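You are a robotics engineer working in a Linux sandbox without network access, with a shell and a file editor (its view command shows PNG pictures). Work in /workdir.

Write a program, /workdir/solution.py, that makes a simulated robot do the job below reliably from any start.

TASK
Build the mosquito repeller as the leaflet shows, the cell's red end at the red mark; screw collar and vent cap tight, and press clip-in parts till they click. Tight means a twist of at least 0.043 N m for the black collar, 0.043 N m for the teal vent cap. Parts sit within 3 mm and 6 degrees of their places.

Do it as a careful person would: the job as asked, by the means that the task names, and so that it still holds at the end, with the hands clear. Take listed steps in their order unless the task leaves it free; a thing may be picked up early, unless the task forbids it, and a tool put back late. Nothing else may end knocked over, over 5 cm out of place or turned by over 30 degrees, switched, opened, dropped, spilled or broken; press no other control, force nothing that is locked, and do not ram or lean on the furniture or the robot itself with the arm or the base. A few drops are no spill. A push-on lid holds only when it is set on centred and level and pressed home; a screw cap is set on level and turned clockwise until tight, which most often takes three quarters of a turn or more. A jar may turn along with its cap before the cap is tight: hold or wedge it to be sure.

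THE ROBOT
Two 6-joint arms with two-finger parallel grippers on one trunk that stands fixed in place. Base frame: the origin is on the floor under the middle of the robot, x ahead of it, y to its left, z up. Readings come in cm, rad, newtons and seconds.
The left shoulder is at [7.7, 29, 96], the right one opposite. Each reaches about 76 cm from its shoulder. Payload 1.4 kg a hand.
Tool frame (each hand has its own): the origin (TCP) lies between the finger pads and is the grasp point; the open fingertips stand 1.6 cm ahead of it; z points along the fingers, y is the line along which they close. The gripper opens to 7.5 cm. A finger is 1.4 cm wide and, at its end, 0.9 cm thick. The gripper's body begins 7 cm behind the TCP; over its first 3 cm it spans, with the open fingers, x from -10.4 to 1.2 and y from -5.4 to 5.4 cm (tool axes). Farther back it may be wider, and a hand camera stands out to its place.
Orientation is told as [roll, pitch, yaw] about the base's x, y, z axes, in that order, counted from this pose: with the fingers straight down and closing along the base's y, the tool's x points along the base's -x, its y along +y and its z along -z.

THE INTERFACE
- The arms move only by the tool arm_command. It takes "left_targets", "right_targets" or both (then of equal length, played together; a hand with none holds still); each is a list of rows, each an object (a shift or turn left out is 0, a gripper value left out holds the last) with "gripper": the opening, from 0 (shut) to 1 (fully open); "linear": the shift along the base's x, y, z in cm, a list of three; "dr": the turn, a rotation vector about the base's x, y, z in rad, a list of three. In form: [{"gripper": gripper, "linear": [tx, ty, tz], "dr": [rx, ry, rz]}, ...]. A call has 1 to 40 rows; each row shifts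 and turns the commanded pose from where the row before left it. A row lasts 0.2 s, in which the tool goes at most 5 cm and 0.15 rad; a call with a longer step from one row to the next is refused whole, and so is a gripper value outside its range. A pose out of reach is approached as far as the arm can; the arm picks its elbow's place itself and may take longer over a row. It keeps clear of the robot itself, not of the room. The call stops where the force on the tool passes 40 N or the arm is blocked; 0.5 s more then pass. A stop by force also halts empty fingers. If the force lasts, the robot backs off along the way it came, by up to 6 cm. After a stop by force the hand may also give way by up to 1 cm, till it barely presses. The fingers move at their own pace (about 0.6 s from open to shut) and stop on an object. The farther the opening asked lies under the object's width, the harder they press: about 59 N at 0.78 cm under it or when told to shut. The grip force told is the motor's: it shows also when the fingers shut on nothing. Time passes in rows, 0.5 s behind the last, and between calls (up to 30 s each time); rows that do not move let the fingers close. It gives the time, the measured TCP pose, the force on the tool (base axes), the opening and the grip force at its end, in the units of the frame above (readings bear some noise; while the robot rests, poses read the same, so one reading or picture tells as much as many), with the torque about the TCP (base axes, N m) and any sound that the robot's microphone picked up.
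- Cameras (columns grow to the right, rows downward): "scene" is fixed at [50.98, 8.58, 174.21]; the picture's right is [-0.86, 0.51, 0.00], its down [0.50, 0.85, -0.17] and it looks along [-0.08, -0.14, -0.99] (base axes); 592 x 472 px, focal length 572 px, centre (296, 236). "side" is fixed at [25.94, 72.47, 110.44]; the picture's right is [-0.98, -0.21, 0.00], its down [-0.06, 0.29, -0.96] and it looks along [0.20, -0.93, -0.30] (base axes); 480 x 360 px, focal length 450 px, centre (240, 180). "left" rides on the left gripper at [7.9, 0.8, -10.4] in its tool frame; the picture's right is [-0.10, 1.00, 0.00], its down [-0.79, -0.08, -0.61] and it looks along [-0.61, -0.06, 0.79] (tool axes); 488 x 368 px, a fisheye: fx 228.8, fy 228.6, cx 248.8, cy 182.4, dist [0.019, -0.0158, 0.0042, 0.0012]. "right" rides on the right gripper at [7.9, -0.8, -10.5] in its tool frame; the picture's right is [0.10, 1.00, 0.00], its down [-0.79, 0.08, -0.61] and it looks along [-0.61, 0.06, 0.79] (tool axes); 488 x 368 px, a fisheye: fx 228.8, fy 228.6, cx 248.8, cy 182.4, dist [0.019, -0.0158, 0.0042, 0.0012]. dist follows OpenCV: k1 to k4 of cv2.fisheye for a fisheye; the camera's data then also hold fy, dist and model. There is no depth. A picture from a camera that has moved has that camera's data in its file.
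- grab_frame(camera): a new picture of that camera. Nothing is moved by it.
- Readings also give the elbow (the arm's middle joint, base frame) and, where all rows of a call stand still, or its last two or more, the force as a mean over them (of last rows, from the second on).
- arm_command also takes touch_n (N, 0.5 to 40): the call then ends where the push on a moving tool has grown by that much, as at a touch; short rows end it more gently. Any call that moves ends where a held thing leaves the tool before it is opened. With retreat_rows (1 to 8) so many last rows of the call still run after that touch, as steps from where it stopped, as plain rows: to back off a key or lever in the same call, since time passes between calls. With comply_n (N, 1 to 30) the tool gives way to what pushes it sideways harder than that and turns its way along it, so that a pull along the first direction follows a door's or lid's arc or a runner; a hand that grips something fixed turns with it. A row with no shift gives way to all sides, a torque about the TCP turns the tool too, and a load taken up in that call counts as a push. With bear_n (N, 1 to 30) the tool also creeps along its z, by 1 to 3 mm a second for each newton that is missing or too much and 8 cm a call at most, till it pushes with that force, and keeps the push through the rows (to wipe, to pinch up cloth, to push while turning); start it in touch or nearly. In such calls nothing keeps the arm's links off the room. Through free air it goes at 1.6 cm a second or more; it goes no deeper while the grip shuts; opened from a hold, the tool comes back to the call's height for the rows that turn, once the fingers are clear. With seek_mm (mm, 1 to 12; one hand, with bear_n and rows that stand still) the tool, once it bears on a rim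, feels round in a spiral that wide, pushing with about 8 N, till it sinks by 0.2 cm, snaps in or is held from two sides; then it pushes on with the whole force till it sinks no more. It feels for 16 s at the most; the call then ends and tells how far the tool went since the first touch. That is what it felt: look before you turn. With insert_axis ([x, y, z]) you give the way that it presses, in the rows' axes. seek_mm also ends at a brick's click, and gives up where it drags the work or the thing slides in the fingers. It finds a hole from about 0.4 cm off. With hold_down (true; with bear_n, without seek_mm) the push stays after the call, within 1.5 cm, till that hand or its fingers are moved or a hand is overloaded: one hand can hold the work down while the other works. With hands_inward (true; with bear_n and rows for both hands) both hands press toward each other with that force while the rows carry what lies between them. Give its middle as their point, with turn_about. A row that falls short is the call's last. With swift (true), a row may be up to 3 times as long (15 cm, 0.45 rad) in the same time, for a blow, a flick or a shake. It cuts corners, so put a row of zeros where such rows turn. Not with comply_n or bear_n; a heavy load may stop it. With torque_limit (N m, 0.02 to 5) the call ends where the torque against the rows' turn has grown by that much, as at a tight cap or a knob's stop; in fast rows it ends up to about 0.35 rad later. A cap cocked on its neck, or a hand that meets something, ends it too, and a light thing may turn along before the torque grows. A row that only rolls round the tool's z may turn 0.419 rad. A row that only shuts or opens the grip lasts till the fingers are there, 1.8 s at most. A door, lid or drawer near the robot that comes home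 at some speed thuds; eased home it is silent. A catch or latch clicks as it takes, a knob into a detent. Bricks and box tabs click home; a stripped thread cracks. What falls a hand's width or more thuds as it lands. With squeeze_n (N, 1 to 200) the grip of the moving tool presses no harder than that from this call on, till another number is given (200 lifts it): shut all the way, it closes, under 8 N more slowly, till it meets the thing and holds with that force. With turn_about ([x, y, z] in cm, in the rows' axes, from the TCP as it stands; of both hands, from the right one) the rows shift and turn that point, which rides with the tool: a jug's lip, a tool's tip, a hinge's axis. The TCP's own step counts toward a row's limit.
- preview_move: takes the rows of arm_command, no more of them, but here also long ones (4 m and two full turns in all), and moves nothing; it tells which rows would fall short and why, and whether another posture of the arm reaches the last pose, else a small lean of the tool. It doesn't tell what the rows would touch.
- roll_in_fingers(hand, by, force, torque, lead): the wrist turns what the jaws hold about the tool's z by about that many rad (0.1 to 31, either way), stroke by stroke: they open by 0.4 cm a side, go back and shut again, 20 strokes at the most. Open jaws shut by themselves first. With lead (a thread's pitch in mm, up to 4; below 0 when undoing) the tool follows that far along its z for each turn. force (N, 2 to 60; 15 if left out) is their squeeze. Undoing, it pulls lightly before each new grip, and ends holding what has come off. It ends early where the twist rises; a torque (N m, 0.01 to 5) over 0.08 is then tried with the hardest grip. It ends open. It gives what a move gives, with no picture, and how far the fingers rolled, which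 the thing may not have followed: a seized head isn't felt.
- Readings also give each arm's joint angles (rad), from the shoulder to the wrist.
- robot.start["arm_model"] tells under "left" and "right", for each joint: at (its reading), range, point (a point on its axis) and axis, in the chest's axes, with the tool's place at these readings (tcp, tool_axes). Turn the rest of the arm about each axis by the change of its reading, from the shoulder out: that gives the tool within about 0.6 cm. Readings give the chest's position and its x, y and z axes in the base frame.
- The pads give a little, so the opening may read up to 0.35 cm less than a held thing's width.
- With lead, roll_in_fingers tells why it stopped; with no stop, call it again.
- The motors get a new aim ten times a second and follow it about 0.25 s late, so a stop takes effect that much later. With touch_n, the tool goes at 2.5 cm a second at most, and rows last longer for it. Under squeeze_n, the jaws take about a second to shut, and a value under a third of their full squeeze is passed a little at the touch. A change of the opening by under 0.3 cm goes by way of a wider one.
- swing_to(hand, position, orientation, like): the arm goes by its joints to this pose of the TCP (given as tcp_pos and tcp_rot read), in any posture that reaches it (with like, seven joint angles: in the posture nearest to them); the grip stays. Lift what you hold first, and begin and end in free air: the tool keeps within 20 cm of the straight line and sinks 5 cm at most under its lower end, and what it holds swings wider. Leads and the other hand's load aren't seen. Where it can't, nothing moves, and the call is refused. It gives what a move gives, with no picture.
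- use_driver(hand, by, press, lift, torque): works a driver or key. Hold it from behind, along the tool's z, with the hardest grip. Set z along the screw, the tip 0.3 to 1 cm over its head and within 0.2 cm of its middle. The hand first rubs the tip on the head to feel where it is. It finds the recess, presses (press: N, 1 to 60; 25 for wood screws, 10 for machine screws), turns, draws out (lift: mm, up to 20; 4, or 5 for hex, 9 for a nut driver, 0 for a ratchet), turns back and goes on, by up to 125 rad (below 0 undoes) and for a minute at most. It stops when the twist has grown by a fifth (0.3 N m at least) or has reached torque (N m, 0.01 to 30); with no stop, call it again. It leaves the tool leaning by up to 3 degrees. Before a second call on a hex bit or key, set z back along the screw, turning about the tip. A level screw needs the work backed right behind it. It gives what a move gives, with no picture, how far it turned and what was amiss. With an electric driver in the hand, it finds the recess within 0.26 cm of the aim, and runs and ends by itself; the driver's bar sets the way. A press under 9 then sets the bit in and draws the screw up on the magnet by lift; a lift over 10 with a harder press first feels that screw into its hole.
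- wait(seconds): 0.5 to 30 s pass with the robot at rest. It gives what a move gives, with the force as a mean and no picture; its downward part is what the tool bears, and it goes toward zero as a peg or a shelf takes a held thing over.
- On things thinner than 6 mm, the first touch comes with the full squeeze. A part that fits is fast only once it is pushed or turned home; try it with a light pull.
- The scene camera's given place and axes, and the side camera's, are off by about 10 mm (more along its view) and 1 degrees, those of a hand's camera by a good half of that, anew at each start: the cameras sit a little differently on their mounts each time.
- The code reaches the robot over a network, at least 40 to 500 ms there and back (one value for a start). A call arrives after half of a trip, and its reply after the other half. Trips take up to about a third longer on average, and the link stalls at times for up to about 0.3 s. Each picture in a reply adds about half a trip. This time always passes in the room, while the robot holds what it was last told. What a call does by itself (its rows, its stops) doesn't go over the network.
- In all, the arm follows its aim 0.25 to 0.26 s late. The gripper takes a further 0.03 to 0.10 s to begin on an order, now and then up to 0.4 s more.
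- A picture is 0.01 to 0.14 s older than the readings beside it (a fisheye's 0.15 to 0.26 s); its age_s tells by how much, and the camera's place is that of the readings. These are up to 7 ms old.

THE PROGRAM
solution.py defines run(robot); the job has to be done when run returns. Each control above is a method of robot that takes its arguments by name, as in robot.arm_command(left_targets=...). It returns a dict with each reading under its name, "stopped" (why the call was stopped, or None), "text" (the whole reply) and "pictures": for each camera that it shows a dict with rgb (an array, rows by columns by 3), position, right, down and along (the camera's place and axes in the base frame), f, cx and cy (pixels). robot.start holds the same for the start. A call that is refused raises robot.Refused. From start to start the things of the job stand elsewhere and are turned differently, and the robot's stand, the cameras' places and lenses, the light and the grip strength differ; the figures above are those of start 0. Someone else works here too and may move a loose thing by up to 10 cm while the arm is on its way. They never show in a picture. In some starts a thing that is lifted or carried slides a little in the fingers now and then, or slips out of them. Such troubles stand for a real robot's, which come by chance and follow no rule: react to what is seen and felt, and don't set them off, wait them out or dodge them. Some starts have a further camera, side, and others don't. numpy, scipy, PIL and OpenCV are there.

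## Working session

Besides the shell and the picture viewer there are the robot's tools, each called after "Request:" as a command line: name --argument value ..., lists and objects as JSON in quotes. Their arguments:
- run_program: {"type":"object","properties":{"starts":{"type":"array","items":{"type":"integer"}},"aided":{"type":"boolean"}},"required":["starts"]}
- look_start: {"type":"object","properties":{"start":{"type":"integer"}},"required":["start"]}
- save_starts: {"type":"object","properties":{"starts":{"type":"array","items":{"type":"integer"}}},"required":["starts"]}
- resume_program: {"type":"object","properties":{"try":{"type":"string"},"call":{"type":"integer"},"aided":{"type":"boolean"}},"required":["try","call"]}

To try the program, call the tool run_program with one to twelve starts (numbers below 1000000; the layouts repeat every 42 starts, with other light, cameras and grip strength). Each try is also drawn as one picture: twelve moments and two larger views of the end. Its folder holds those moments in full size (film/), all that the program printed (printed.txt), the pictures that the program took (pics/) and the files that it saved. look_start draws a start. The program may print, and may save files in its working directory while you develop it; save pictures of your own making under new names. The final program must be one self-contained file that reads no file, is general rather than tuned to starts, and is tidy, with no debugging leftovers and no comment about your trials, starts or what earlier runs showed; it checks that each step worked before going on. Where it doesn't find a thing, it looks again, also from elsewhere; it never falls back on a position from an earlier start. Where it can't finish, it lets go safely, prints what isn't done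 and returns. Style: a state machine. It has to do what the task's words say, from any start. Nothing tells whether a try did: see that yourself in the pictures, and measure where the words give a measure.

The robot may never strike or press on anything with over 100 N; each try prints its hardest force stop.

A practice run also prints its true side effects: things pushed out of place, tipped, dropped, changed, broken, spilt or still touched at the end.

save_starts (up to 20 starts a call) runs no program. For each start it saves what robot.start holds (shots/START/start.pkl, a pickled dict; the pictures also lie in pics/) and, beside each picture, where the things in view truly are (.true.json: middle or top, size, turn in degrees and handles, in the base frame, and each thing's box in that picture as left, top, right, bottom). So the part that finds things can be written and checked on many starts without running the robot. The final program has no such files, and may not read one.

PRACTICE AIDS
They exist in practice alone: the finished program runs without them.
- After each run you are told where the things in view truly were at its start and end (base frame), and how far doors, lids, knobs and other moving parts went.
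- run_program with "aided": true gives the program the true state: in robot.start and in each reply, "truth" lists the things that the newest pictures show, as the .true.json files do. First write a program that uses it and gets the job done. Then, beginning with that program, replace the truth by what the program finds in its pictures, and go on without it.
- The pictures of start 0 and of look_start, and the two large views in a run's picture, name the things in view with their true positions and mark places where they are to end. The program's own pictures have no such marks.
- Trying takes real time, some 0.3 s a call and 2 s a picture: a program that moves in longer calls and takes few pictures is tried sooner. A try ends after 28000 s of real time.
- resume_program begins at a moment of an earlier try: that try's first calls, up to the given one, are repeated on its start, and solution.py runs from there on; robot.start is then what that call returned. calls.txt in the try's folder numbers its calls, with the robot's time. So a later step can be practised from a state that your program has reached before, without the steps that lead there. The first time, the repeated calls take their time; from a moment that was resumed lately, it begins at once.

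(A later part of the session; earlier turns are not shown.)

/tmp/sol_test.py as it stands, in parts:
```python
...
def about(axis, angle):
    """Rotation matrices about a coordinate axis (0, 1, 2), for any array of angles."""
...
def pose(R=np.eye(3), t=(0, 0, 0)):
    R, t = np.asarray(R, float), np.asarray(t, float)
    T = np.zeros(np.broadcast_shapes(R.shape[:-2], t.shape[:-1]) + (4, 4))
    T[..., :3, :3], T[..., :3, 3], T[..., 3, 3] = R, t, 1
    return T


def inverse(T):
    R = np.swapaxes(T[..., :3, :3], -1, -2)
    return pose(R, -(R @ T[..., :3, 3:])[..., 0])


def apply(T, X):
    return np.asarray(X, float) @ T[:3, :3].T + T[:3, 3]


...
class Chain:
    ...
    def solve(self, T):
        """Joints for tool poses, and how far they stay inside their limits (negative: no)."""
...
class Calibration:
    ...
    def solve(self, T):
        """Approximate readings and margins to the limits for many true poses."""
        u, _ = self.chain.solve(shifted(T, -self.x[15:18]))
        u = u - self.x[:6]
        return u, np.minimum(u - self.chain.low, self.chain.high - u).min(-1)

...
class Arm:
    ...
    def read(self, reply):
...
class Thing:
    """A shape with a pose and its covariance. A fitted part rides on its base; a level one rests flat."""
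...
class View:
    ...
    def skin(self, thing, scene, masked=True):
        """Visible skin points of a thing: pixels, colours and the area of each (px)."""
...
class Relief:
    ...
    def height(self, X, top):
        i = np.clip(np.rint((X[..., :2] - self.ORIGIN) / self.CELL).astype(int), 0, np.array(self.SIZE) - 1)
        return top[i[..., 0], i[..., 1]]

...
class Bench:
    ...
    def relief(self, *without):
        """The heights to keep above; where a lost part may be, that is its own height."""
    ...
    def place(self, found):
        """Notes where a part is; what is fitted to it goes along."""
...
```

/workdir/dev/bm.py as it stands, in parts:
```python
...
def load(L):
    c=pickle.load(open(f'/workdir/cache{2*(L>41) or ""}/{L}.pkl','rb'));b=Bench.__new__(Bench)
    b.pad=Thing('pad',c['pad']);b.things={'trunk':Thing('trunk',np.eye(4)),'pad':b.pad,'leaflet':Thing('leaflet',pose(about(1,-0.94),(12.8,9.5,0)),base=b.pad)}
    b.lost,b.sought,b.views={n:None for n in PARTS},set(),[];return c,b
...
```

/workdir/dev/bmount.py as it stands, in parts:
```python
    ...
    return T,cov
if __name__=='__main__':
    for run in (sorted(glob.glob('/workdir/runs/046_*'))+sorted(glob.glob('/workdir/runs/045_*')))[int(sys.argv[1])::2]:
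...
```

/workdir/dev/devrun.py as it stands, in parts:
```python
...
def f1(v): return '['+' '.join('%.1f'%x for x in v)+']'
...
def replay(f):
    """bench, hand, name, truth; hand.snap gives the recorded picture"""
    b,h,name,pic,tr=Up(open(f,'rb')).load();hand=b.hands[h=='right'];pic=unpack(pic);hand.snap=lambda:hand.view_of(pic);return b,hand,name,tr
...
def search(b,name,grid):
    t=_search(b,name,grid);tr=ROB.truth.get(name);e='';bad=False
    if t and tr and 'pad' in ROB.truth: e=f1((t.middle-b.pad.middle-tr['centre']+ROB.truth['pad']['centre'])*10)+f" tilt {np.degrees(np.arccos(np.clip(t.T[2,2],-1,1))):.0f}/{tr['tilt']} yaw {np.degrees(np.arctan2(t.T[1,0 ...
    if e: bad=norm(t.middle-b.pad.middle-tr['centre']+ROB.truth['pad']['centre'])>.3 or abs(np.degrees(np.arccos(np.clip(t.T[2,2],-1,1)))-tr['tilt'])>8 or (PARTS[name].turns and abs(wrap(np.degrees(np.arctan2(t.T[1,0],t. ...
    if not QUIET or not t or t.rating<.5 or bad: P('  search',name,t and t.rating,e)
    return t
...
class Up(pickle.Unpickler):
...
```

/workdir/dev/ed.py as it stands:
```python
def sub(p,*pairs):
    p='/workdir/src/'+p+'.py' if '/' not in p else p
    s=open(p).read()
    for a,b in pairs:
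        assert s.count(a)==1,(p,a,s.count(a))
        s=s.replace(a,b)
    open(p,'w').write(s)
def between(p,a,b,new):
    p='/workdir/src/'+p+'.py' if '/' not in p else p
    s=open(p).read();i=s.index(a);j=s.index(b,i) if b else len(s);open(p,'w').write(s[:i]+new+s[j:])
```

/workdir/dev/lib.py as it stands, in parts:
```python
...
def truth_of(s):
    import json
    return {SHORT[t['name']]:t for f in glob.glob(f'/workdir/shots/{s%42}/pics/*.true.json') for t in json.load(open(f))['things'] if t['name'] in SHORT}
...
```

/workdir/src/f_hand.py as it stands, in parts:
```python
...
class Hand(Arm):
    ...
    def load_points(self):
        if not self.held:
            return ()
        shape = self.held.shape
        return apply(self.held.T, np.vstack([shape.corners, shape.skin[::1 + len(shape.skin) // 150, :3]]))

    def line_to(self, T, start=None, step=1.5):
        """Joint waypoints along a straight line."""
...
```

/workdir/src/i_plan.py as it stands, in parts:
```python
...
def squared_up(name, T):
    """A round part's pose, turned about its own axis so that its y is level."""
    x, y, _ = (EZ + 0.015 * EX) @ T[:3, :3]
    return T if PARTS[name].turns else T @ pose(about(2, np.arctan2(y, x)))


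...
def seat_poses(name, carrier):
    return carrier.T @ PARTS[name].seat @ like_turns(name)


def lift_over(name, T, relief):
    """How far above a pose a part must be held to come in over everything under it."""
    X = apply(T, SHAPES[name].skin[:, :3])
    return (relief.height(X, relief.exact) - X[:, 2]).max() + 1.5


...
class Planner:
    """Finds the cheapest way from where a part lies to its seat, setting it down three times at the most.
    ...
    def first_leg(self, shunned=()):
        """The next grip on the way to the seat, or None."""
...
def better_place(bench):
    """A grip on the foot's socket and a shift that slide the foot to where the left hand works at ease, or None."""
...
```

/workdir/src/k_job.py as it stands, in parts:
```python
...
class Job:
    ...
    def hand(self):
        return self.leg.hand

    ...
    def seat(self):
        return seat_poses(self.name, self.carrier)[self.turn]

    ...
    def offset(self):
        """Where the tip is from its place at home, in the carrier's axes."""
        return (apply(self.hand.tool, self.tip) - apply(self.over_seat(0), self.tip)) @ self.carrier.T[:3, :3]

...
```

```bash
cd /workdir && export OMP_NUM_THREADS=1; cat > dev/_t.py <<'EOF'
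from devrun import *
import devrun as D
for run in sorted(glob.glob('/workdir/runs/046_*'))+sorted(glob.glob('/workdir/runs/045_*')):
    L=open(run+'/log.txt').read();o=[]
    for name in ('wick','shell','cap'):
        m=re.search(r'PICK #(\d+) %s \w+ final tilt=(\d+)'%name,L)
        if not m: continue
        last=None
        for f in sorted(glob.glob(run+'/ck*')):
            if int(f[-8:-4])>int(m[1]):
                job,st,n,tr=Up(open(f,'rb')).load()
                if st=='align':
                    h=job.hand;o+=[name,h.name[0],'t'+m[2],'d%.0f'%norm((job.seat[:3,3]-h.chain.base)[:2]),f1(job.offset()),'r%.2f'%h.cal.solve(h.tool)[1],'|'];break
    print(run[-3:],*o)
EOF
cd dev; python3 _t.py
```

```text
884 wick l t30 d34 [-0.4 0.2 7.6] r0.95 | shell l t0 d34 [0.3 -0.1 9.4] r0.37 | cap l t23 d34 [-0.2 0.3 2.6] r0.43 |
885 wick l t40 d46 [0.3 0.0 7.2] r0.54 | shell l t10 d46 [1.6 0.9 6.7] r-0.01 |
887 wick l t40 d39 [0.0 0.3 7.8] r0.95 | shell l t10 d38 [-0.2 0.2 9.9] r0.50 | cap l t0 d38 [-0.0 -0.3 3.0] r0.34 |
891 wick l t30 d34 [0.6 -0.2 7.7] r0.94 | shell l t20 d34 [0.3 0.5 9.8] r0.67 | cap l t25 d34 [0.2 -0.6 3.3] r0.35 |
893 wick l t30 d36 [-0.1 -0.2 7.6] r0.96 | shell l t0 d36 [0.2 0.0 9.7] r0.31 | cap l t0 d36 [-0.0 -0.2 2.8] r0.32 |
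896 wick r t50 d62 [-0.6 -0.3 6.6] r0.56 | shell l t0 d37 [-0.1 -0.4 9.8] r0.36 | cap l t0 d37 [-0.1 0.0 3.6] r0.48 |
901 wick l t30 d32 [0.5 0.6 7.8] r0.89 | shell l t0 d32 [0.3 0.1 9.9] r0.48 | cap l t0 d32 [0.1 0.3 3.2] r0.56 |
905 wick r t30 d58 [0.1 0.3 7.2] r0.17 | shell l t22 d40 [0.5 0.2 7.9] r0.32 | cap l t0 d40 [0.4 -0.4 3.3] r0.32 |
908 wick r t40 d61 [-0.1 -0.3 7.5] r0.21 | shell l t0 d40 [-0.0 0.2 9.9] r0.24 | cap l t0 d40 [-0.3 0.1 2.9] r0.30 |
916 wick l t20 d26 [0.0 0.3 7.4] r0.32 | shell l t0 d26 [-0.4 -0.2 7.4] r0.48 |
919 wick r t30 d57 [0.4 0.1 7.3] r0.40 | shell l t20 d41 [1.1 0.3 8.7] r0.46 | cap l t0 d41 [-0.3 -0.0 3.2] r0.39 |
922 wick l t40 d41 [0.5 0.0 7.1] r0.33 | shell l t0 d41 [0.4 -0.0 9.6] r0.23 | cap l t0 d41 [-0.2 0.3 2.5] r0.28 |Traceback (most recent call last):
  File "/workdir/dev/_t.py", line 13, in <module>
    h=job.hand;o+=[name,h.name[0],'t'+m[2],'d%.0f'%norm((job.seat[:3,3]-h.chain.base)[:2]),f1(job.offset()),'r%.2f'%h.cal.solve(h.tool)[1],'|'];break
                                                         ^^^^^^^^
  File "/tmp/_joined.py", line 2098, in seat
    return seat_poses(self.name, self.carrier)[self.turn]
                      ^^^^^^^^^
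  File "/tmp/_joined.py", line 2062, in name
    return self.in_the_way or self.todo[0]
           ^^^^^^^^^^^^^^^
AttributeError: 'Job' object has no attribute 'in_the_way'
```

```bash
cd /workdir/dev && cat > _e.py <<'EOF'
from ed import *
sub('i_plan',('''    return (relief.height(X, relief.exact) - X[:, 2]).max() + 1.5
''','''    return relief.height(X, relief.exact).max() - X[:, 2].min() + 1.5
'''))
sub('f_hand',('''        shape = self.held.shape
        return apply(self.held.T, np.vstack([shape.corners, shape.skin[::1 + len(shape.skin) // 150, :3]]))
''','''        shape = self.held.shape
        axis = np.outer([shape.corners[:, 2].min(), shape.corners[:, 2].max()], EZ)
        return apply(self.held.T, np.vstack([shape.corners, axis, shape.skin[::1 + len(shape.skin) // 150, :3]]))
'''))
EOF
python3 _e.py; export OMP_NUM_THREADS=1; cat > bq.py <<'EOF'
"""all plans of a layout, from the truth"""
from devrun import *
import devrun as D
def world(L):
    tr=truth_of(L);run=sorted(glob.glob('/workdir/runs/046_*'))[L%12]
    if '916' in run: run=run.replace('916','884')
    b=replay(sorted(glob.glob(run+'/K*'))[12])[0]
    for h in b.hands: h.cal.x[15:17]=0;h.held=None
    b.things={k:t for k,t in b.things.items() if k in('trunk','pad','leaflet')};b.lost={};b.things['trunk'].T=np.eye(4)
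    b.pad.T=pose(t=[*tr['pad']['centre'][:2],TABLE])
    for n in PARTS:
        t=tr[n];R=about(2,np.radians(t['yaw']))@(about(0,-QUARTER) if n=='cell' else np.eye(3))
        if n=='cell': R=about(1,QUARTER)
        c=np.array(t['centre'],float)
        if n!='cell' and t['tilt']>4: c[2]=TABLE+np.ptp(SHAPES[n].corners[:,2])/2
        b.place(Thing(n,pose(R,c-R@SHAPES[n].middle),level=True))
    return b,tr
def plans(L):
    b,tr=world(L);out=[]
    for k in range(3):
        leg=better_place(b)
        if leg: out.append('slide'+f1((leg.goals-b.things['foot'].T)[:2,3]));b.things['foot'].T=leg.goals
    for n in STEPS:
        o=[]
        for k in range(4 if n in ONLY else 0):
            t=b.things[n];kind='';leg=Planner(n,b).first_leg()
            if not leg: leg=Planner(n,b,bold=True).first_leg();kind='BOLD'
            if not leg: o.append('NONE');break
            tool=squared_up(n,t.T)@leg.grip
            o.append(f'{kind}{leg.hand.name[0]}{np.degrees(np.arccos(min(1,-tool[2,2]))):.0f}'+(f'/{leg.cost:.1f}' if leg.final else ''))
            if leg.final: break
            b.place(Thing(n,leg.goals[0],level=True))
        if o: out.append(n[:4]+' '+'>'.join(o))
        carrier=b.things[PARTS[n].carrier];base=carrier.base or carrier
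        b.place(Thing(n,inverse(base.T)@seat_poses(n,carrier)[0],base=base))
    print(L,'; '.join(out),flush=True)
ONLY=os.environ.get('ONLY','cell,cover,lens,button,wick,shell,cap').split(',')
if __name__=='__main__':
    for L in [int(a) for a in sys.argv[2:]] or range(42)[int(sys.argv[1])::2]: plans(L)
EOF
(timeout 560 python3 bq.py 0 > /tmp/q0.txt 2>&1 &); timeout 560 python3 bq.py 1 > /tmp/q1.txt 2>&1; sleep 10; cat /tmp/q0.txt /tmp/q1.txt | sort -n | cut -c1-200
```

```text
0 cell r20>l1/1.5; cove r10>l10/1.4; lens r0>l10/1.9; butt l20/4.7; wick l50/20.1; shel l30>l0/0.3; cap l0/0.3
1 cell r10>l0/2.4; cove r0>l0/1.6; lens r0>l0/1.1; butt l0/1.1; wick r30/7.4; shel r0>l0/0.3; cap l0/0.3
2 cell r0>l1/1.5; cove l10/3.3; lens r0>l0/1.1; butt l0/1.1; wick l30/7.4; shel l0/0.4; cap l0/0.4
3 slide[-8.0 6.0]; cell r20>l1/1.7; cove r10>l0/2.0; lens r0>l0/1.1; butt r0>l0/1.4; wick r50>l40/21.2; shel l40>l10/1.9; cap l10/1.4
4 slide[-9.0 4.0]; cell r10>l1/1.5; cove r0>l0/1.6; lens r20/5.8; butt r10/2.8; wick r40/13.9; shel r20>l0/0.5; cap l0/1.1
5 cell r0>l1/1.5; cove NONE; lens r0>l0/1.1; butt l0/1.1; wick l40/13.0; shel l10/1.1; cap l0/0.3
6 cell r0>l1/1.5; cove r0>l0/1.6; lens r10/1.9; butt l0/1.1; wick r40/13.0; shel l0/0.3; cap l0/3.5
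7 cell r10>l0/1.5; cove r10>l0/0.6; lens r40>l0/1.1; butt l0/1.1; wick r40/18.0; shel l0/1.2; cap l20/3.5
8 cell r0>l1/1.5; cove r0>l0/1.2; lens r40>l0/1.1; butt l0/1.1; wick l20/3.8; shel l0/0.3; cap l0/0.3
9 cell r10>l1/1.5; cove r0>l0/1.6; lens r0>l0/1.1; butt l0/1.1; wick l30/7.4; shel l10/1.7; cap l0/0.5
10 slide[-5.0 7.0]; cell r20>l1/1.5; cove r10>l0/1.6; lens r0>l0/1.1; butt l0/4.1; wick r40/13.0; shel r30>l0/0.4; cap l10/2.6
11 cell r10>l0/1.5; cove r10>l0/1.6; lens r0>l0/1.1; butt l0/1.6; wick l30/7.4; shel l0/0.3; cap l0/0.3
12 cell r20/5.9; cove r0>l0/1.8; lens r10/4.2; butt l0/1.1; wick r40/13.0; shel r10>l0/0.9; cap l0/0.3
13 cell r0>l0/1.5; cove r0>l0/1.6; lens BOLDl0/1.9; butt l0/1.1; wick l40/13.0; shel l0/0.3; cap l10/1.8
14 slide[-7.0 8.0]; cell r10>l1/1.5; cove r0>l0/0.6; lens r0>l0/1.1; butt l10/2.8; wick r50/20.1; shel r30>l0/0.3; cap l10/2.2
15 slide[-5.0 1.0]; cell r10>l1/1.6; cove r10>l0/1.8; lens r0>l0/1.1; butt l0/1.1; wick l50/20.1; shel r30>l0/0.3; cap l0/0.3
16 cell r0>l20/5.2; cove r0>l10/1.4; lens r20/4.7; butt r0/1.9; wick r40/13.0; shel r20>l0/0.8; cap l0/0.7
17 slide[-6.0 8.0]; cell r30>l0/1.5; cove r40>l0/1.7; lens r0>l0/2.0; butt l10/2.4; wick l50/21.4; shel l0/0.3; cap r10>l0/0.8
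18 slide[-5.0 2.0]; cell r0>l1/1.5; cove r10>l0/1.1; lens r0>l0/1.1; butt l20/4.8; wick r30/8.2; shel r0>l0/0.3; cap l0/0.3
19 cell r0/1.8; cove r0/2.1; lens r10/1.9; butt l0/1.1; wick l30/7.5; shel l0/0.7; cap l0/0.3
20 cell r0>l1/1.5; cove r0>l0/1.6; lens r10>l0/1.1; butt l0/1.1; wick r20/3.8; shel l20/3.5; cap l0/0.3
21 cell r30>l1/1.5; cove r0>l0/1.1; lens r0>l0/1.1; butt l10/1.9; wick r30/10.1; shel l0/0.3; cap l0/0.3
22 slide[-5.0 1.0]; cell r0>l1/1.6; cove r0>l0/1.6; lens r0>l0/1.1; butt l0/1.1; wick l40/13.0; shel l20/3.5; cap l0/0.3
23 cell r0>l0/1.5; cove r10>l0/0.6; lens r0>l0/1.1; butt l0/1.1; wick r40/13.0; shel l20/4.4; cap l0/0.9
24 cell r0>l0/1.5; cove r0>l0/0.6; lens r0>l0/1.1; butt l0/1.1; wick l40/13.0; shel l0/0.3; cap l0/0.4
25 slide[-7.0 9.0]; cell r10>l1/3.5; cove r0>l10/2.5; lens l40>l0/1.1; butt l0/1.1; wick l50/20.1; shel l30>l0/0.3; cap l20/3.8
26 cell r0>l0/1.5; cove r0>l0/1.6; lens r40>l0/1.1; butt l0/1.1; wick l50/20.1; shel l30>l0/0.3; cap l0/0.7
27 slide[-8.0 9.0]; cell r10>l1/1.5; cove NONE; lens r20/5.2; butt r30>l0/1.1; wick r40/14.1; shel l0/0.3; cap r10>l0/0.3
28 slide[-4.0 7.0]; cell r40>l1/1.7; cove r20>l0/1.6; lens r10>l0/1.1; butt r20>l0/1.1; wick r50>l40/21.2; shel l40>l10/1.1; cap l10/2.8
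29 slide[-9.0 6.0]; cell r10>l1/1.5; cove r20/4.6; lens r20/4.7; butt l40>l0/1.1; wick r40/13.0; shel r20>l0/0.5; cap l0/0.3
30 cell r0>l0/1.5; cove r0>l0/0.6; lens r40>l0/1.1; butt l0/1.1; wick l30/7.4; shel l0/0.3; cap l0/0.3
31 cell r0>l1/1.5; cove r0>l0/1.6; lens NONE; butt l0/1.1; wick l0/0.6; shel l0/0.3; cap l0/0.3
32 slide[-5.0 11.0]; cell r10>l1/1.5; cove r0>l0/1.6; lens r0>l0/1.1; butt l0/1.2; wick r30/12.6; shel r10>l0/0.3; cap r0>l0/0.3
33 slide[-3.0 8.0]; cell r10>l1/1.5; cove r10>l0/1.6; lens r20>l0/1.1; butt r0>l0/1.1; wick r50/20.5; shel r20>l0/0.4; cap l0/2.9
34 slide[8.0 -2.0]; cell r0>l1/1.5; cove NONE; lens r0/2.1; butt l0/1.1; wick l20/4.0; shel l0/0.3; cap l0/0.3
35 cell r0>l1/1.5; cove r20/5.0; lens r20/5.4; butt r0/1.2; wick r30/7.4; shel r10>l0/0.7; cap l0/0.7
36 cell r0>l1/1.5; cove r0>l0/1.6; lens r0>l0/1.1; butt l0/1.1; wick r30/7.4; shel l0/0.7; cap l0/0.3
37 slide[-6.0 4.0]; cell r30>l1/1.5; cove r20>l0/1.2; lens r30>l0/1.1; butt BOLDl20/6.3; wick r40/13.0; shel l20/3.7; cap l0/0.3
38 slide[-10.0 7.0]; cell r10>l10/3.3; cove r30>l0/1.6; lens r30>l0/1.1; butt l0/1.1; wick l50/20.1; shel l0/0.4; cap l0/0.3
39 cell r0>l0/1.5; cove r0>l0/1.6; lens BOLDr5/4.1; butt l0/1.3; wick r40/13.0; shel r0>l0/0.3; cap l0/2.2
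40 slide[-2.0 12.0]; cell r20>l0/1.5; cove r10>l0/0.9; lens r10>l0/1.1; butt l20/4.7; wick r50>l40/21.2; shel r20>l0/0.8; cap l0/0.8
41 cell r0>l1/1.5; cove l10/3.6; lens r0>l0/1.1; butt l0/1.1; wick l30/7.4; shel l0/0.3; cap l0/0.3
```

```bash
cd /workdir && ls && wc -l src/*.py && cat dev/smoke.py && cat dev/stub_full.py
```

```text
build.py
cache
cache2
dev
mont.py
pics
runs
shots
solution.py
src
src_v023
src_v037
src_v039
src_v041
src_v043
src_v045
src_v046
start0
tru.py
v
   122 src/a_geometry.py
   299 src/b_arm.py
   184 src/c_shapes.py
   261 src/d_vision.py
    82 src/e_room.py
   257 src/f_hand.py
    63 src/g_parts.py
   247 src/h_find.py
   299 src/i_plan.py
   196 src/j_bench.py
   567 src/k_job.py
  2577 total
"""runs states from a checkpoint on an ideal fake robot with a frozen picture: smoke.py RUN ckN state[,state..] [name]"""
import sys,os;sys.path.insert(0,'/workdir/dev')
from devrun import *
import devrun as D
class Ideal:
    Refused=KeyboardInterrupt
    def __init__(s,pic): s.pic=pic;s.start={};s.say=''
    def rep(s):
        r={'stopped':None,'text':s.say,'clock':0}
        for h in s.hands:
            T=s.T[h.name];u=h.chain.solve(T)[0];rd=np.zeros(7);rd[Chain.REAL]=u*h.chain.sign+Chain.ZERO
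            r.update({h.name+'_joint angles':rd,h.name+'_tcp_pos':T[:3,3],h.name+'_tcp_rot':Rotation.from_matrix(T[:3,:3]@DOWN).as_euler('xyz'),h.name+'_gripper_width':s.w[h.name],h.name+'_ft_torque':[0,0,.2]})
        return r
    def arm_command(s,**a):
        for h in s.hands:
            for row in a.get(h.name+'_targets',[]):
                s.T[h.name]=nudged(s.T[h.name],np.r_[row['linear'],row['dr']])
                if 'gripper' in row: s.w[h.name]=row['gripper']*7.5 or s.job.leg.width-.05
        return s.rep()
    def wait(s,**a): return s.rep()
    swing_to=wait
    def grab_frame(s,camera): return {**s.rep(),'pictures':{camera:s.pic}}
def load(run,n):
    os.makedirs('/tmp/smoke',exist_ok=True);os.chdir('/tmp/smoke');d=f'/workdir/runs/{run}/'
    k=max(f for f in glob.glob(d+'K*.pkl') if int(f[-8:-4])<=n);D.ROB=None;pic=unpack(Up(open(k,'rb')).load()[3])
    r=Ideal(pic);job,state=begin(r,d+f'ck{n:04d}.pkl');D.LOG=sys.stdout;r.job=job;r.hands=job.bench.hands
    r.T={h.name:h.commanded for h in r.hands};r.w={h.name:h.width for h in r.hands};return job,state,r
if __name__=='__main__':
    for st in sys.argv[3].split(','):
        job,state,r=load(sys.argv[1],int(sys.argv[2]))
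        if len(sys.argv)>4: exec(sys.argv[4])
        n=[0]
        def until(j,s): n[0]+=1;return n[0]>int(os.environ.get('N',4))
        drive(job,getattr(job,st),until)
import sys
sys.path.insert(0,'/workdir/dev')
import devrun as D
from devrun import *
D.QUIET=True;D.LIMIT=2750
def run(robot):
    lib.MOST_TROUBLES=6
    job,state=begin(robot);drive(job,state,skip=True)
```

```bash
cd /workdir && cat src/k_job.py
```

```text
# ---------------------------------------------------------------- the job

MOST_TROUBLES, MOST_GRIPS, MOST_MISSES = 12, 16, 14     # for each part
SQUEEZE, PRESSES = 40, (8, 14, 21, 28)                  # N
TIGHT = 0.043                                           # N m
SLIPPING_TWIST = 3.7 * TIGHT                            # the fingers slip on a screwed part at about this twist
FINGER_FRICTION = 0.73
SINK_PER_RAD = 0.05
UNFIT = 6                                               # the cost of a pose that won't do


class Job:
    """The state machine. Each state is a method that returns the next state."""

    def __init__(self, robot):
        self.bench, self.refusal = Bench(robot), robot.Refused
        self.todo, self.leg, self.foot_slides = list(STEPS), None, 0
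        self.begin_part()

    def begin_part(self):
        self.troubles, self.grips, self.shunned, self.failed_plans = 0, 0, [], 0
        self.in_the_way, self.cleared = None, set()
        self.turn, self.ledges, self.pressed = 0, [], []
        self.next_rim()
        self.engaged, self.screwed, self.stiff_strokes = False, 0.0, 0
        self.bench.sounds.clear()
        self.heard_before, self.lead = 0, 0.0

    def next_rim(self):
        self.misses, self.silent_presses = [], 0
        self.hole, self.drift = np.zeros((2, 3))

    def run(self):
        state = self.survey
        while state:
            state = self.step(state)

    def step(self, state):
        try:
            return state()
        except (Trouble, self.refusal, np.linalg.LinAlgError) as trouble:
            print(trouble)
            self.troubles += 1
            if state == self.finish:
                return None
            return self.recover if self.troubles < MOST_TROUBLES + 4 else self.finish

    @property
    def name(self):
        """The part that is being handled."""
        return self.in_the_way or self.todo[0]

    @property
    def part(self):
        return PARTS[self.name]

    @property
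    def hand(self):
        return self.leg.hand

    @property
    def holding(self):
        return bool(self.leg and self.hand.held)

    @property
    def tip(self):
        """The point of the held part that has to find its way in (tool frame)."""
        return self.hand.held.middle if self.name == "cell" else self.hand.held.T[:3, 3]

    @property
    def clicked(self):
        """A click counts only if the held part is low enough for it to be its own."""
        heard = "snap" in self.bench.sounds[self.heard_before:]
        return self.part.fixing == CLIP and heard and self.offset()[2] < self.part.ledges[-1] + 0.2

    @property
    def open_clips(self):
        """How many clips are open, going by what has been heard since this part was begun."""
        return (self.part.fixing == CLIP) + self.bench.sounds.count("pop") - self.bench.sounds.count("snap")

    @property
    def carrier(self):
        return self.bench.things[self.part.carrier]

    @property
    def seat(self):
        return seat_poses(self.name, self.carrier)[self.turn]

    def over_seat(self, height):
        """The tool pose that holds the part this far above its seat."""
        return shifted(self.seat, height * EZ) @ inverse(self.hand.held.T)

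    def offset(self):
        """Where the tip is from its place at home, in the carrier's axes."""
        return (apply(self.hand.tool, self.tip) - apply(self.over_seat(0), self.tip)) @ self.carrier.T[:3, :3]

    def goal_costs(self, goals, relief, lift=3.0):
        """How badly each of some poses, and the way down to it, suits the part as it is held."""
        tools = goals @ inverse(self.hand.held.T)
        joints, reach = self.hand.cal.solve(tools)
        reach = np.minimum(reach, self.hand.cal.solve(shifted(tools, lift * EZ))[1] + 0.03)
        room, least = (relief.close_room(tools, self.leg.width, self.leg.width + 1.0, tight) for tight in (False, True))
        cost = 10 * np.maximum(0.3 - reach, 0) + 100 * (reach < 0.02) + 2 * np.clip(0.2 - room, 0, 0.5) + 4 * np.maximum(0.2 - least, 0)
        return cost + 4 * tools[:, 2, 1] ** 2 + 2 * (1 + tools[:, 2, 2]) + 0.3 * np.abs(joints[:, 5])

    def seat_costs(self):
        seats, relief = seat_poses(self.name, self.carrier), self.bench.relief()
        return self.goal_costs(shifted(seats, self.part.spare * EZ), relief, lift_over(self.name, seats[0], relief) - 0.5)

    def hover(self, hand, T, opening=None, name=None):
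        """Goes above a tool pose and makes sure that everything around it is still in its place."""
        relief = self.bench.relief()
        self.bench.use(hand)
        hand.travel(hand.clear_above(T, relief, opening or hand.width), relief, opening)
        self.bench.check_around(self.bench.look(hand, name), T[:3, 3], name)

    def withdraw(self, hand):
        hand.slide(hand.clear_above(hand.tool, self.bench.relief(), hand.width))

    def line_up(self, hand, T):
        """Brings the fingers exactly above a tool pose, before they go down past something close by."""
        hand.settle(shifted(T, (hand.tool - T)[2, 3] * EZ), FINGERTIP * EZ, within=0.08, tilt=0.03, above=(-0.4, 0.4))

    def close_on(self, name, leg):
        """Takes a leg's grip on a part and returns the part's pose in the tool frame. Fingers that shut on nothing go deeper."""
        bench, hand, thing = self.bench, leg.hand, self.bench.things[name]
        planned = squared_up(name, thing.T)

        def grasp(back=0.0):
            T = aligned(name, thing.T, planned) @ leg.grip
            return shifted(T, back * unit(EZ - T[2, 1] * T[:3, 1]))

        opening = bench.relief(name).widest_opening(grasp(), leg.width)
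        self.hover(hand, grasp(2), opening, name)
        self.shunned.append((hand, grasp()))
        if opening < leg.width + 1.5:
            self.line_up(hand, grasp(2))
        if abs(grasp()[2, 1]) > 0.1:
            hand.slide(grasp(2))
        hand.slide(grasp(0.5))
        bench.look(hand, name)
        hand.settle(grasp(), FINGERTIP * EZ, within=0.07, tilt=0.025)
        for deeper in range(3):
            if deeper:
                hand.open_to(opening)
                hand.dip(0.22, FINGERTIP * EZ)
                hand.relax()
            before = inverse(hand.tool) @ aligned(name, thing.T, planned)
            hand.grip(0, squeeze_n=SQUEEZE)
            if hand.width > 0.2:
                break
        if not (0.5 * leg.width if leg.goals is None else leg.width - 0.37) < hand.width < leg.width + 0.2:
            raise Trouble(f"the fingers missed the {PARTS[name].title}")
        self.shunned.pop()
        return before

    def inspect(self):
        self.bench.inspect(self.name, self.bench.things[self.name].middle, max(2, SHAPES[self.name].radius), 19, 0.3 * self.troubles)
        if self.name in self.bench.lost:
            raise Trouble(f"the {self.part.title} is not where it was")

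    # States: finding and picking up.

    def survey(self):
        self.bench.survey()
        return self.locate

    def locate(self):
        bench, self.in_the_way = self.bench, self.in_the_way if self.holding else None
        if self.troubles >= MOST_TROUBLES or self.grips > MOST_GRIPS:
            return self.put_aside if self.holding else self.finish
        bench.find_lost(0.3 * self.troubles, needed=("foot", self.name))
        for name in ("foot", self.name):
            if name in bench.lost:
                raise Trouble(f"the {PARTS[name].title} is nowhere to be seen")
        if self.holding:
            return self.approach if self.leg.final else self.put_aside
        if bench.things[self.name].base:
            return self.check
        if "refill" in self.todo and self.foot_slides < 3:
            self.leg = better_place(bench)
            if self.leg:
                return self.slide_foot
        self.inspect()
        return self.plan

    def slide_foot(self):
        bench, hand, foot = self.bench, self.hand, self.bench.things["foot"]
        self.foot_slides += 1
        shift = self.leg.goals[:3, 3] - foot.T[:3, 3]
        held = self.close_on("foot", self.leg)
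        hand.slide(shifted(hand.tool, shift), 0.6, free=False)
        hand.relax()
        foot.T = shifted(foot.T, (hand.tool @ held - foot.T)[:3, 3] * [1, 1, 0])
        foot.cov = RESTING
        hand.open_to(hand.opening)
        self.withdraw(hand)
        bench.inspect("foot", foot.middle, 2, 25)
        return self.locate

    def plan(self):
        self.grips += 1
        name, bench, shunned = self.name, self.bench, self.shunned
        leg = Planner(name, bench).first_leg(shunned) or Planner(name, bench, bold=True).first_leg(shunned)
        self.failed_plans += not leg
        places = [bench.things[name].middle] + [apply(self.seat, SHAPES[name].middle)] * (not leg)
        others = [other for other in crowding(name, bench, places) if other not in self.cleared]
        self.leg = leg or freeing_leg(name, bench, shunned)
        if others and (not self.leg or self.failed_plans + len(shunned) > 1):
            self.in_the_way = others[0]
            return self.clear
        if not self.leg:
            raise Trouble(f"no grip takes the {self.part.title} to its place")
        return self.pick

    def clear(self):
        """Takes away a part that is in the fingers' way."""
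        self.cleared.add(self.name)
        self.grips, self.shunned, self.failed_plans = self.grips + 1, [], 0
        self.inspect()
        self.leg = freeing_leg(self.name, self.bench)
        if not self.leg:
            raise Trouble(f"no grip takes the {self.part.title} out of the way")
        return self.pick

    def pick(self):
        hand, leg = self.hand, self.leg
        before = self.close_on(self.name, leg)
        hand.take(self.name, before if leg.goals is None else gripped(self.name, before))
        self.lead, self.heard_before = self.bench.things.pop(self.name).lead, len(self.bench.sounds)
        hand.slide(shifted(hand.tool, 2 * EZ), 0.6)
        if leg.goals is None:
            return self.put_aside
        return self.approach if leg.final else self.set_down

    def put_aside(self):
        """Picks free spots for the held part, so that it can be gripped anew. A freed part keeps its attitude at first."""
        planner, T = Planner(self.name, self.bench), self.hand.tool @ self.hand.held.T
        for rests in (self.part.stops, [T[:3, :3]])[self.leg.goals is None and self.grips < 2:]:
            stops = planner.stops(rests, T[:3, 3])[0]
            goals = (stops[norm(stops[:, :2, 3] - T[:2, 3], axis=1) > 3, None] @ like_turns(self.name)).reshape(-1, 4, 4)
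            if len(goals) and self.goal_costs(goals, planner.relief).min() < UNFIT:
                break
        if not len(goals):
            raise Trouble(f"there is no free spot for the {self.part.title}")
        self.leg.goals, self.leg.final = goals, False
        return self.set_down

    def set_down(self):
        bench, hand, relief, shape = self.bench, self.hand, self.bench.relief(), SHAPES[self.name]
        goals, closing = self.leg.goals, hand.held.T[1, :3]
        middles, levels = goals[:, :3] @ [*shape.middle, 1], (goals[:, 2, :3] @ shape.corners.T).min(1) + goals[:, 2, 3]
        tilted = np.array([laid(shape, goals[:, :3, :3] @ rotation(slack * closing), middles, levels) for slack in (0, -SLACK, SLACK)])
        costs = np.array([self.goal_costs(poses, relief) + 0.7 * (k > 0) for k, poses in enumerate(tilted)])
        slack, k = np.unravel_index(costs.argmin(), costs.shape)
        self.hover(hand, tilted[slack, k] @ inverse(hand.held.T))
        tool = tilted[slack, k] @ inverse(hand.held.T)
        hand.slide(shifted(tool, 0.4 * EZ))
        hand.settle(tool, FINGERTIP * EZ, within=0.3, tilt=0.03, above=(0.1, 0.55))
        hand.dip((hand.tool - tool)[2, 3] + 0.25, FINGERTIP * EZ)
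        hand.relax()
        drift = (apply(hand.tool, hand.held.middle) - middles[k]) * [1, 1, 0]
        bench.place(Thing(self.name, shifted(goals[k], drift), RESTING, level=True))
        bench.things[self.name].lead = self.lead
        hand.open_to(relief.widest_opening(hand.tool, self.leg.width))
        self.withdraw(hand)
        return self.locate

    # States: fitting.

    def approach(self):
        costs = self.seat_costs()
        self.turn = costs.argmin()
        if costs.min() > UNFIT:
            self.leg.final = False
            raise Trouble(f"the {self.part.title} can't be put in with this grip")
        self.hover(self.hand, self.over_seat(0), name=self.part.carrier)
        self.ledges = list(self.part.ledges)
        self.next_rim()
        return self.align

    def align(self):
        """Lines the part up just above the next rim, so that it comes down where the hole is likeliest to be."""
        bench, hand, ledge = self.bench, self.hand, self.ledges[0]
        self.hole = likeliest_hole(self.misses, self.part.play)
        aside = self.carrier.T[:3, :3] @ (self.hole - self.drift)
        if self.offset()[2] < ledge - self.part.throat:
            hand.slide(shifted(hand.tool, (ledge + 0.4 - self.offset()[2]) * EZ), 0.6, free=False)
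        for k in range(4):
            far = norm(self.offset() - ledge * EZ) > 1.0
            if not far and (k or not self.misses):
                bench.look(hand, self.part.carrier)
            if self.seat_costs()[self.turn] > UNFIT + 1:
                raise Trouble(f"the {self.part.title} can't be put in from this side")
            if norm(gap(self.over_seat(0), hand.tool)[3:]) > 0.3:
                raise Trouble(f"the {self.part.title} has swung in the fingers")
            if far or norm(self.offset()[:2]) > 1.5:
                hand.slide(self.over_seat(ledge + 0.5), 0.6)
            elif hand.settle(shifted(self.over_seat(ledge), aside), self.tip, within=0.045, above=(0.18, 0.7),
                             tilt=0.008 + 0.04 / hand.held.shape.radius, free=ledge == self.part.ledges[0]) < 0.35:
                break
        return self.insert

    def insert(self):
        """Dips the part past the next rim, and looks how far it has got."""
        hand, part, ledge = self.hand, self.part, self.ledges[0]
        last = len(self.ledges) == 1
        self.engaged = part.fixing == SCREW and last
        hand.dip(self.offset()[2] - ledge + part.throat + 0.35, self.tip)
        if 0.03 < ledge - self.offset()[2] < part.throat and part.widths[0] > 1 and not (self.engaged or self.clicked):
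            hand.push(5, self.tip)
        hand.relax()
        if self.clicked:
            return self.release
        hand.knocked = True
        self.bench.look(hand, part.carrier)
        *aside, height = self.offset()
        if norm(aside) > max(part.play) + (0.25 if height > ledge - part.throat else 0.6):
            self.engaged = False
            return self.caught
        if self.engaged:
            return self.screw
        if part.fixing == CLIP and last:
            return self.press if -0.25 < height < ledge - 0.12 else self.caught
        if height > ledge - part.throat:
            return self.caught
        if last:
            return self.sink
        self.ledges.pop(0)
        self.next_rim()
        return self.align if height > self.ledges[0] else self.insert

    def caught(self):
        """The part has come down on the rim. The height of that touch tells how a slim part is really held."""
        before = self.offset()
        rise = self.ledges[0] - 0.03 - before[2]
        if norm(before[:2]) < 0.8 and (rise < 0 or self.part.widths[0] < 3 and len(self.misses) < 4 and not self.silent_presses):
            self.hand.touched(self.tip, np.clip(rise * (0.8 if rise < 0 else 0.3 if self.misses else 0.6), -0.5, 0.5))
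        self.drift[:2] = np.clip(self.drift + 0.4 * np.clip(before - self.hole, -0.2, 0.2), -0.25, 0.25)[:2]
        self.misses = [miss + self.offset() - before for miss in (*self.misses, before)]
        if len(self.misses) > MOST_MISSES:
            self.leg.final = self.name == "wick" and self.troubles % 3 < 2
            raise Trouble(f"the {self.part.title} does not find its way in")
        return self.insert if norm(before[:2]) < 0.5 and self.hand.rub(self.tip) else self.align

    def sink(self):
        """Lowers a loose part to the bottom."""
        hand, spare = self.hand, self.part.spare
        if self.offset()[2] > spare + 0.4:
            hand.slide(self.over_seat(spare + 0.2), 0.4, free=False)
        hand.push(4, self.tip)
        hand.relax()
        self.bench.look(hand, self.part.carrier)
        if self.offset()[2] > self.ledges[0] - self.part.throat:
            return self.caught
        self.engaged = True
        return self.release

    def press_until(self, done, hand, point, forces=PRESSES):
        for force in forces:
            if not done():
                hand.push(force, point)
        hand.relax()

    def press(self):
        """Presses a clip-in part, hard only if it is surely past the rim. If it is in but won't click, it is let go."""
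        ledge = self.ledges[0]
        self.press_until(lambda: self.clicked or self.offset()[2] < -0.35, self.hand, self.tip,
                         PRESSES if self.offset()[2] < ledge - 0.4 else PRESSES[:2])
        if self.clicked:
            return self.release
        self.bench.look(self.hand, self.part.carrier)
        *aside, height = self.offset()
        askew = angle_between((self.hand.tool @ self.hand.held.T)[:3, 2], self.seat[:3, 2]) > 0.15
        if norm(aside) < 0.25 and -0.25 < height < ledge - 0.12 and not askew:
            self.silent_presses += 1
            if height < ledge - 0.45 or self.silent_presses > 2:
                return self.release
        return self.caught

    def turned(self, angle, height):
        """The tool pose after a clockwise turn about the seat's axis."""
        R, axis = about(2, -angle), self.seat[:3, 3]
        return pose(R, axis - R @ axis) @ self.over_seat(height)

    def stroke_ends(self):
        """How far the hand can turn back and on about the seat's axis."""
        angles = np.arange(-40, 41) / 10
        tools = self.turned(angles, 0.1)
        room = self.bench.relief().close_room(tools, self.leg.width, self.leg.width + 1.0, tight=True)
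        reach = np.minimum(self.hand.cal.solve(tools)[1], self.hand.cal.solve(shifted(tools, 2.5 * EZ))[1] + 0.05)
        blocked = angles[(reach < 0.07) | (room < min(room[40], 0) - 0.1)]
        first, last = blocked[blocked < 0].max(initial=-4) + 0.1, blocked[blocked > 0].min(initial=4) - 0.1
        if last - first < 0.7:
            raise Trouble(f"there is no room to turn the {self.part.title}")
        return first, last

    def arc(self, end, step=0.12, sink=0.0, **options):
        """Turns the hand about the seat's axis to an angle, sinking by so much for each rad."""
        hand, roll = self.hand, self.hand.u[5]
        turns = np.linspace(0, end - self.angle, int(abs(end - self.angle) / step) + 2)[1:]
        try:
            hand.follow([hand.cal.joints_for(self.turned(self.angle + turn, max(self.height - sink * turn, 0))) for turn in turns], **options)
        finally:
            rolled = roll - hand.u[5]
            turn = rolled + wrap(gap(self.turned(self.angle, 0), hand.tool)[5] - rolled)
            self.angle, self.height = self.angle + turn, max(self.height - sink * turn, 0)

    def screw(self):
        self.angle, self.height = 0.0, np.clip(self.offset()[2] - 0.15, 0, self.part.ledges[-1])
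        self.range, self.stiff_strokes = self.stroke_ends(), 0
        return self.stroke if self.range[1] > 0.6 else self.wind_back

    def stroke(self):
        """Turns the part on, slowly near the thread's end, with a grip so light that it slips well past tight."""
        hand, stiff = self.hand, False
        hand.grip(0, squeeze_n=100 * SLIPPING_TWIST / (FINGER_FRICTION * self.leg.width))
        if abs(hand.width - self.leg.width) > 0.3:
            raise Trouble(f"the {self.part.title} is not between the fingers")
        while not stiff and self.range[1] - self.angle > 0.25:
            start, easy = self.angle, self.part.thread - 0.6 - self.screwed
            turn, step = (min(easy, 1.5), 0.12) if easy > 0.4 and not self.stiff_strokes else (0.4, 0.05)
            try:
                self.arc(min(start + turn, self.range[1]), step, SINK_PER_RAD, free=False, ease=False, torque_limit=1.5 * TIGHT)
                stiff = hand.twist > SLIPPING_TWIST or self.angle - start < 0.1
            except Stopped as stop:
                if "torque" not in str(stop):
                    break
                stiff = True
            self.screwed += self.angle - start
            self.stiff_strokes = self.stiff_strokes + 1 if stiff else 0
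        enough = 2 if self.screwed > self.part.thread - 0.6 else 4
        return self.release if self.stiff_strokes >= enough or self.screwed > self.part.thread + 4 else self.wind_back

    def wind_back(self):
        """Lets go, and centres the hand for the next stroke."""
        hand = self.hand
        hand.relax()
        hand.grip(self.leg.width + 0.9)
        if self.range[1] - self.angle < 0.7:
            self.arc(max(self.range[0], self.angle - max(self.part.thread + 1 - self.screwed, 1.5)))
        hand.settle(self.turned(self.angle, self.height), hand.held.middle, within=0.08, tilt=0.03, above=(-0.15, 0.15))
        return self.stroke

    def release(self):
        bench, hand, self.engaged = self.bench, self.hand, False
        hand.relax()
        base, opening = self.carrier.base or self.carrier, bench.relief().widest_opening(hand.tool, self.leg.width)
        bench.place(Thing(self.name, inverse(base.T) @ self.seat, base=base))
        self.leg.grip, self.pressed = inverse(squared_up(self.name, self.seat)) @ self.over_seat(0.1), []
        hand.open_to(opening)
        self.withdraw(hand)
        return self.check

    def seen_in_place(self):
        """The fitted part as it is seen from two sides, or more if in doubt, and how high it stands; None if it is not there."""
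        bench, seen, rise = self.bench, None, 0
        bench.views = []
        for sides in SIDES:
            bench.look_around(bench.things[self.name].middle, 18, 0.3 * self.troubles, self.name, sides)
            if bench.views:
                seen, rise = bench.measure(self.name, bench.views)
                if not 0.1 < seen.rating < SURE:
                    break
        return seen if seen and seen.rating > FOUND and rise < 1.5 else None, rise

    def check(self):
        """A clip-in part is home if it has clicked; any other must be seen in its place."""
        bench, part = self.bench, self.part
        if (self.open_clips > 0 or self.name == "cap" and not self.pressed) and self.to_press():
            return self.press_home
        if part.fixing == CLIP and self.open_clips <= 0:
            return self.next_part
        seen, rise = self.seen_in_place()
        fast = {LOOSE: True, CLIP: "snap" in bench.sounds or self.troubles > 2, SCREW: self.stiff_strokes}[part.fixing]
        if seen and seen.rating > 0.6 and rise < 0.25 and fast:
            return self.next_part
        print(f"the {part.title} is not home yet")
        self.troubles += 1
        if self.troubles >= MOST_TROUBLES:
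            return self.finish
        if seen and part.fixing == SCREW:
            return self.grip_again
        if seen and part.carrier != "foot":
            bench.place(seen)
            return self.plan
        bench.lose(self.name)
        return self.locate

    def next_part(self):
        if self.open_clips > 0:
            print(f"Not sure: a clip has not been heard to click after the {self.part.title}")
        self.todo.pop(0)
        self.begin_part()
        return self.locate if self.todo else self.finish

    def to_press(self):
        """The fitted parts whose clips may be open, the likeliest first. Work on top of the shell tends to unclip it."""
        fitted = [name for name in reversed(STEPS) if name in self.bench.things and self.bench.things[name].base]
        covered, close = {"holder": "collar", "ring": "cap"}, (self.name, self.part.carrier)
        names = [name for name in fitted if PARTS[name].fixing == CLIP and covered.get(name) not in fitted
                 and (name in close or "pop" in self.bench.sounds)]
        if "snap" in self.bench.sounds:
            names.sort(key=lambda name: name != "shell")
        rounds = {name: self.pressed.count(name) / (1 + (name == "shell")) for name in names}
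        return sorted((name for name in names if rounds[name] < 2), key=lambda name: rounds[name] + 2 * (name not in close))

    def press_home(self):
        """Presses on top of a fitted part with the fingertips. Every other time, the shell is pressed down in a grip instead."""
        name, point = self.to_press()[0], FINGERTIP * EZ
        by_sides = name == "shell" and self.pressed.count(name) % 2
        self.pressed.append(name)
        leg = pressing_leg(name, self.bench, by_sides)
        if not leg:
            return self.check
        hand, thing, before = leg.hand, self.bench.things[name], self.open_clips
        if by_sides:
            self.close_on(name, leg)
        else:
            self.hover(hand, shifted(thing.T @ leg.grip, 0.5 * EZ), leg.width, name)
            tool = shifted(thing.T @ leg.grip, 0.2 * EZ)
            self.line_up(hand, tool)
            hand.slide(shifted(tool, 0.8 * EZ), 0.6)
            hand.settle(tool, point, within=0.08, tilt=0.04, above=(0.5, 1.0))
            hand.dip(1.1, point)
        self.press_until(lambda: self.open_clips < before or (hand.tool - thing.T @ leg.grip)[2, 3] < -0.5, hand, point)
        hand.open_to(hand.opening)
        self.withdraw(hand)
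        return self.check

    def grip_again(self):
        """Goes back to a part that sits on its thread, where it must not be lifted."""
        self.close_on(self.name, self.leg)
        self.hand.take(self.name, inverse(self.hand.tool) @ self.seat)
        del self.bench.things[self.name]
        self.engaged = True
        return self.screw

    # States: when something went wrong, and at the end.

    def recover(self):
        for hand in self.bench.hands:
            if hand.held and hand.emptied and not self.engaged:
                self.bench.lost[self.name], hand.held = apply(hand.tool, hand.held.middle), None
            if hand.held and (self.engaged or self.leg.final and self.clicked):
                return self.release
            if not hand.held and hand.width < hand.opening - 0.3:
                hand.open_to(hand.opening)
            self.withdraw(hand)
        return self.locate

    def finish(self):
        if self.todo:
            print("Not done:", ", ".join(PARTS[name].title for name in self.todo))
        relief = self.bench.relief()
        if self.holding:
            hand = self.hand
            hand.slide(shifted(hand.tool, -max(relief.wide_room(hand.tool, hand.width, hand.load_points) - 0.2, 0) * EZ))
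            hand.open_to(self.leg.width + 1)
        for hand in self.bench.hands:
            hand.park(relief)


def run(robot):
    Job(robot).run()
```

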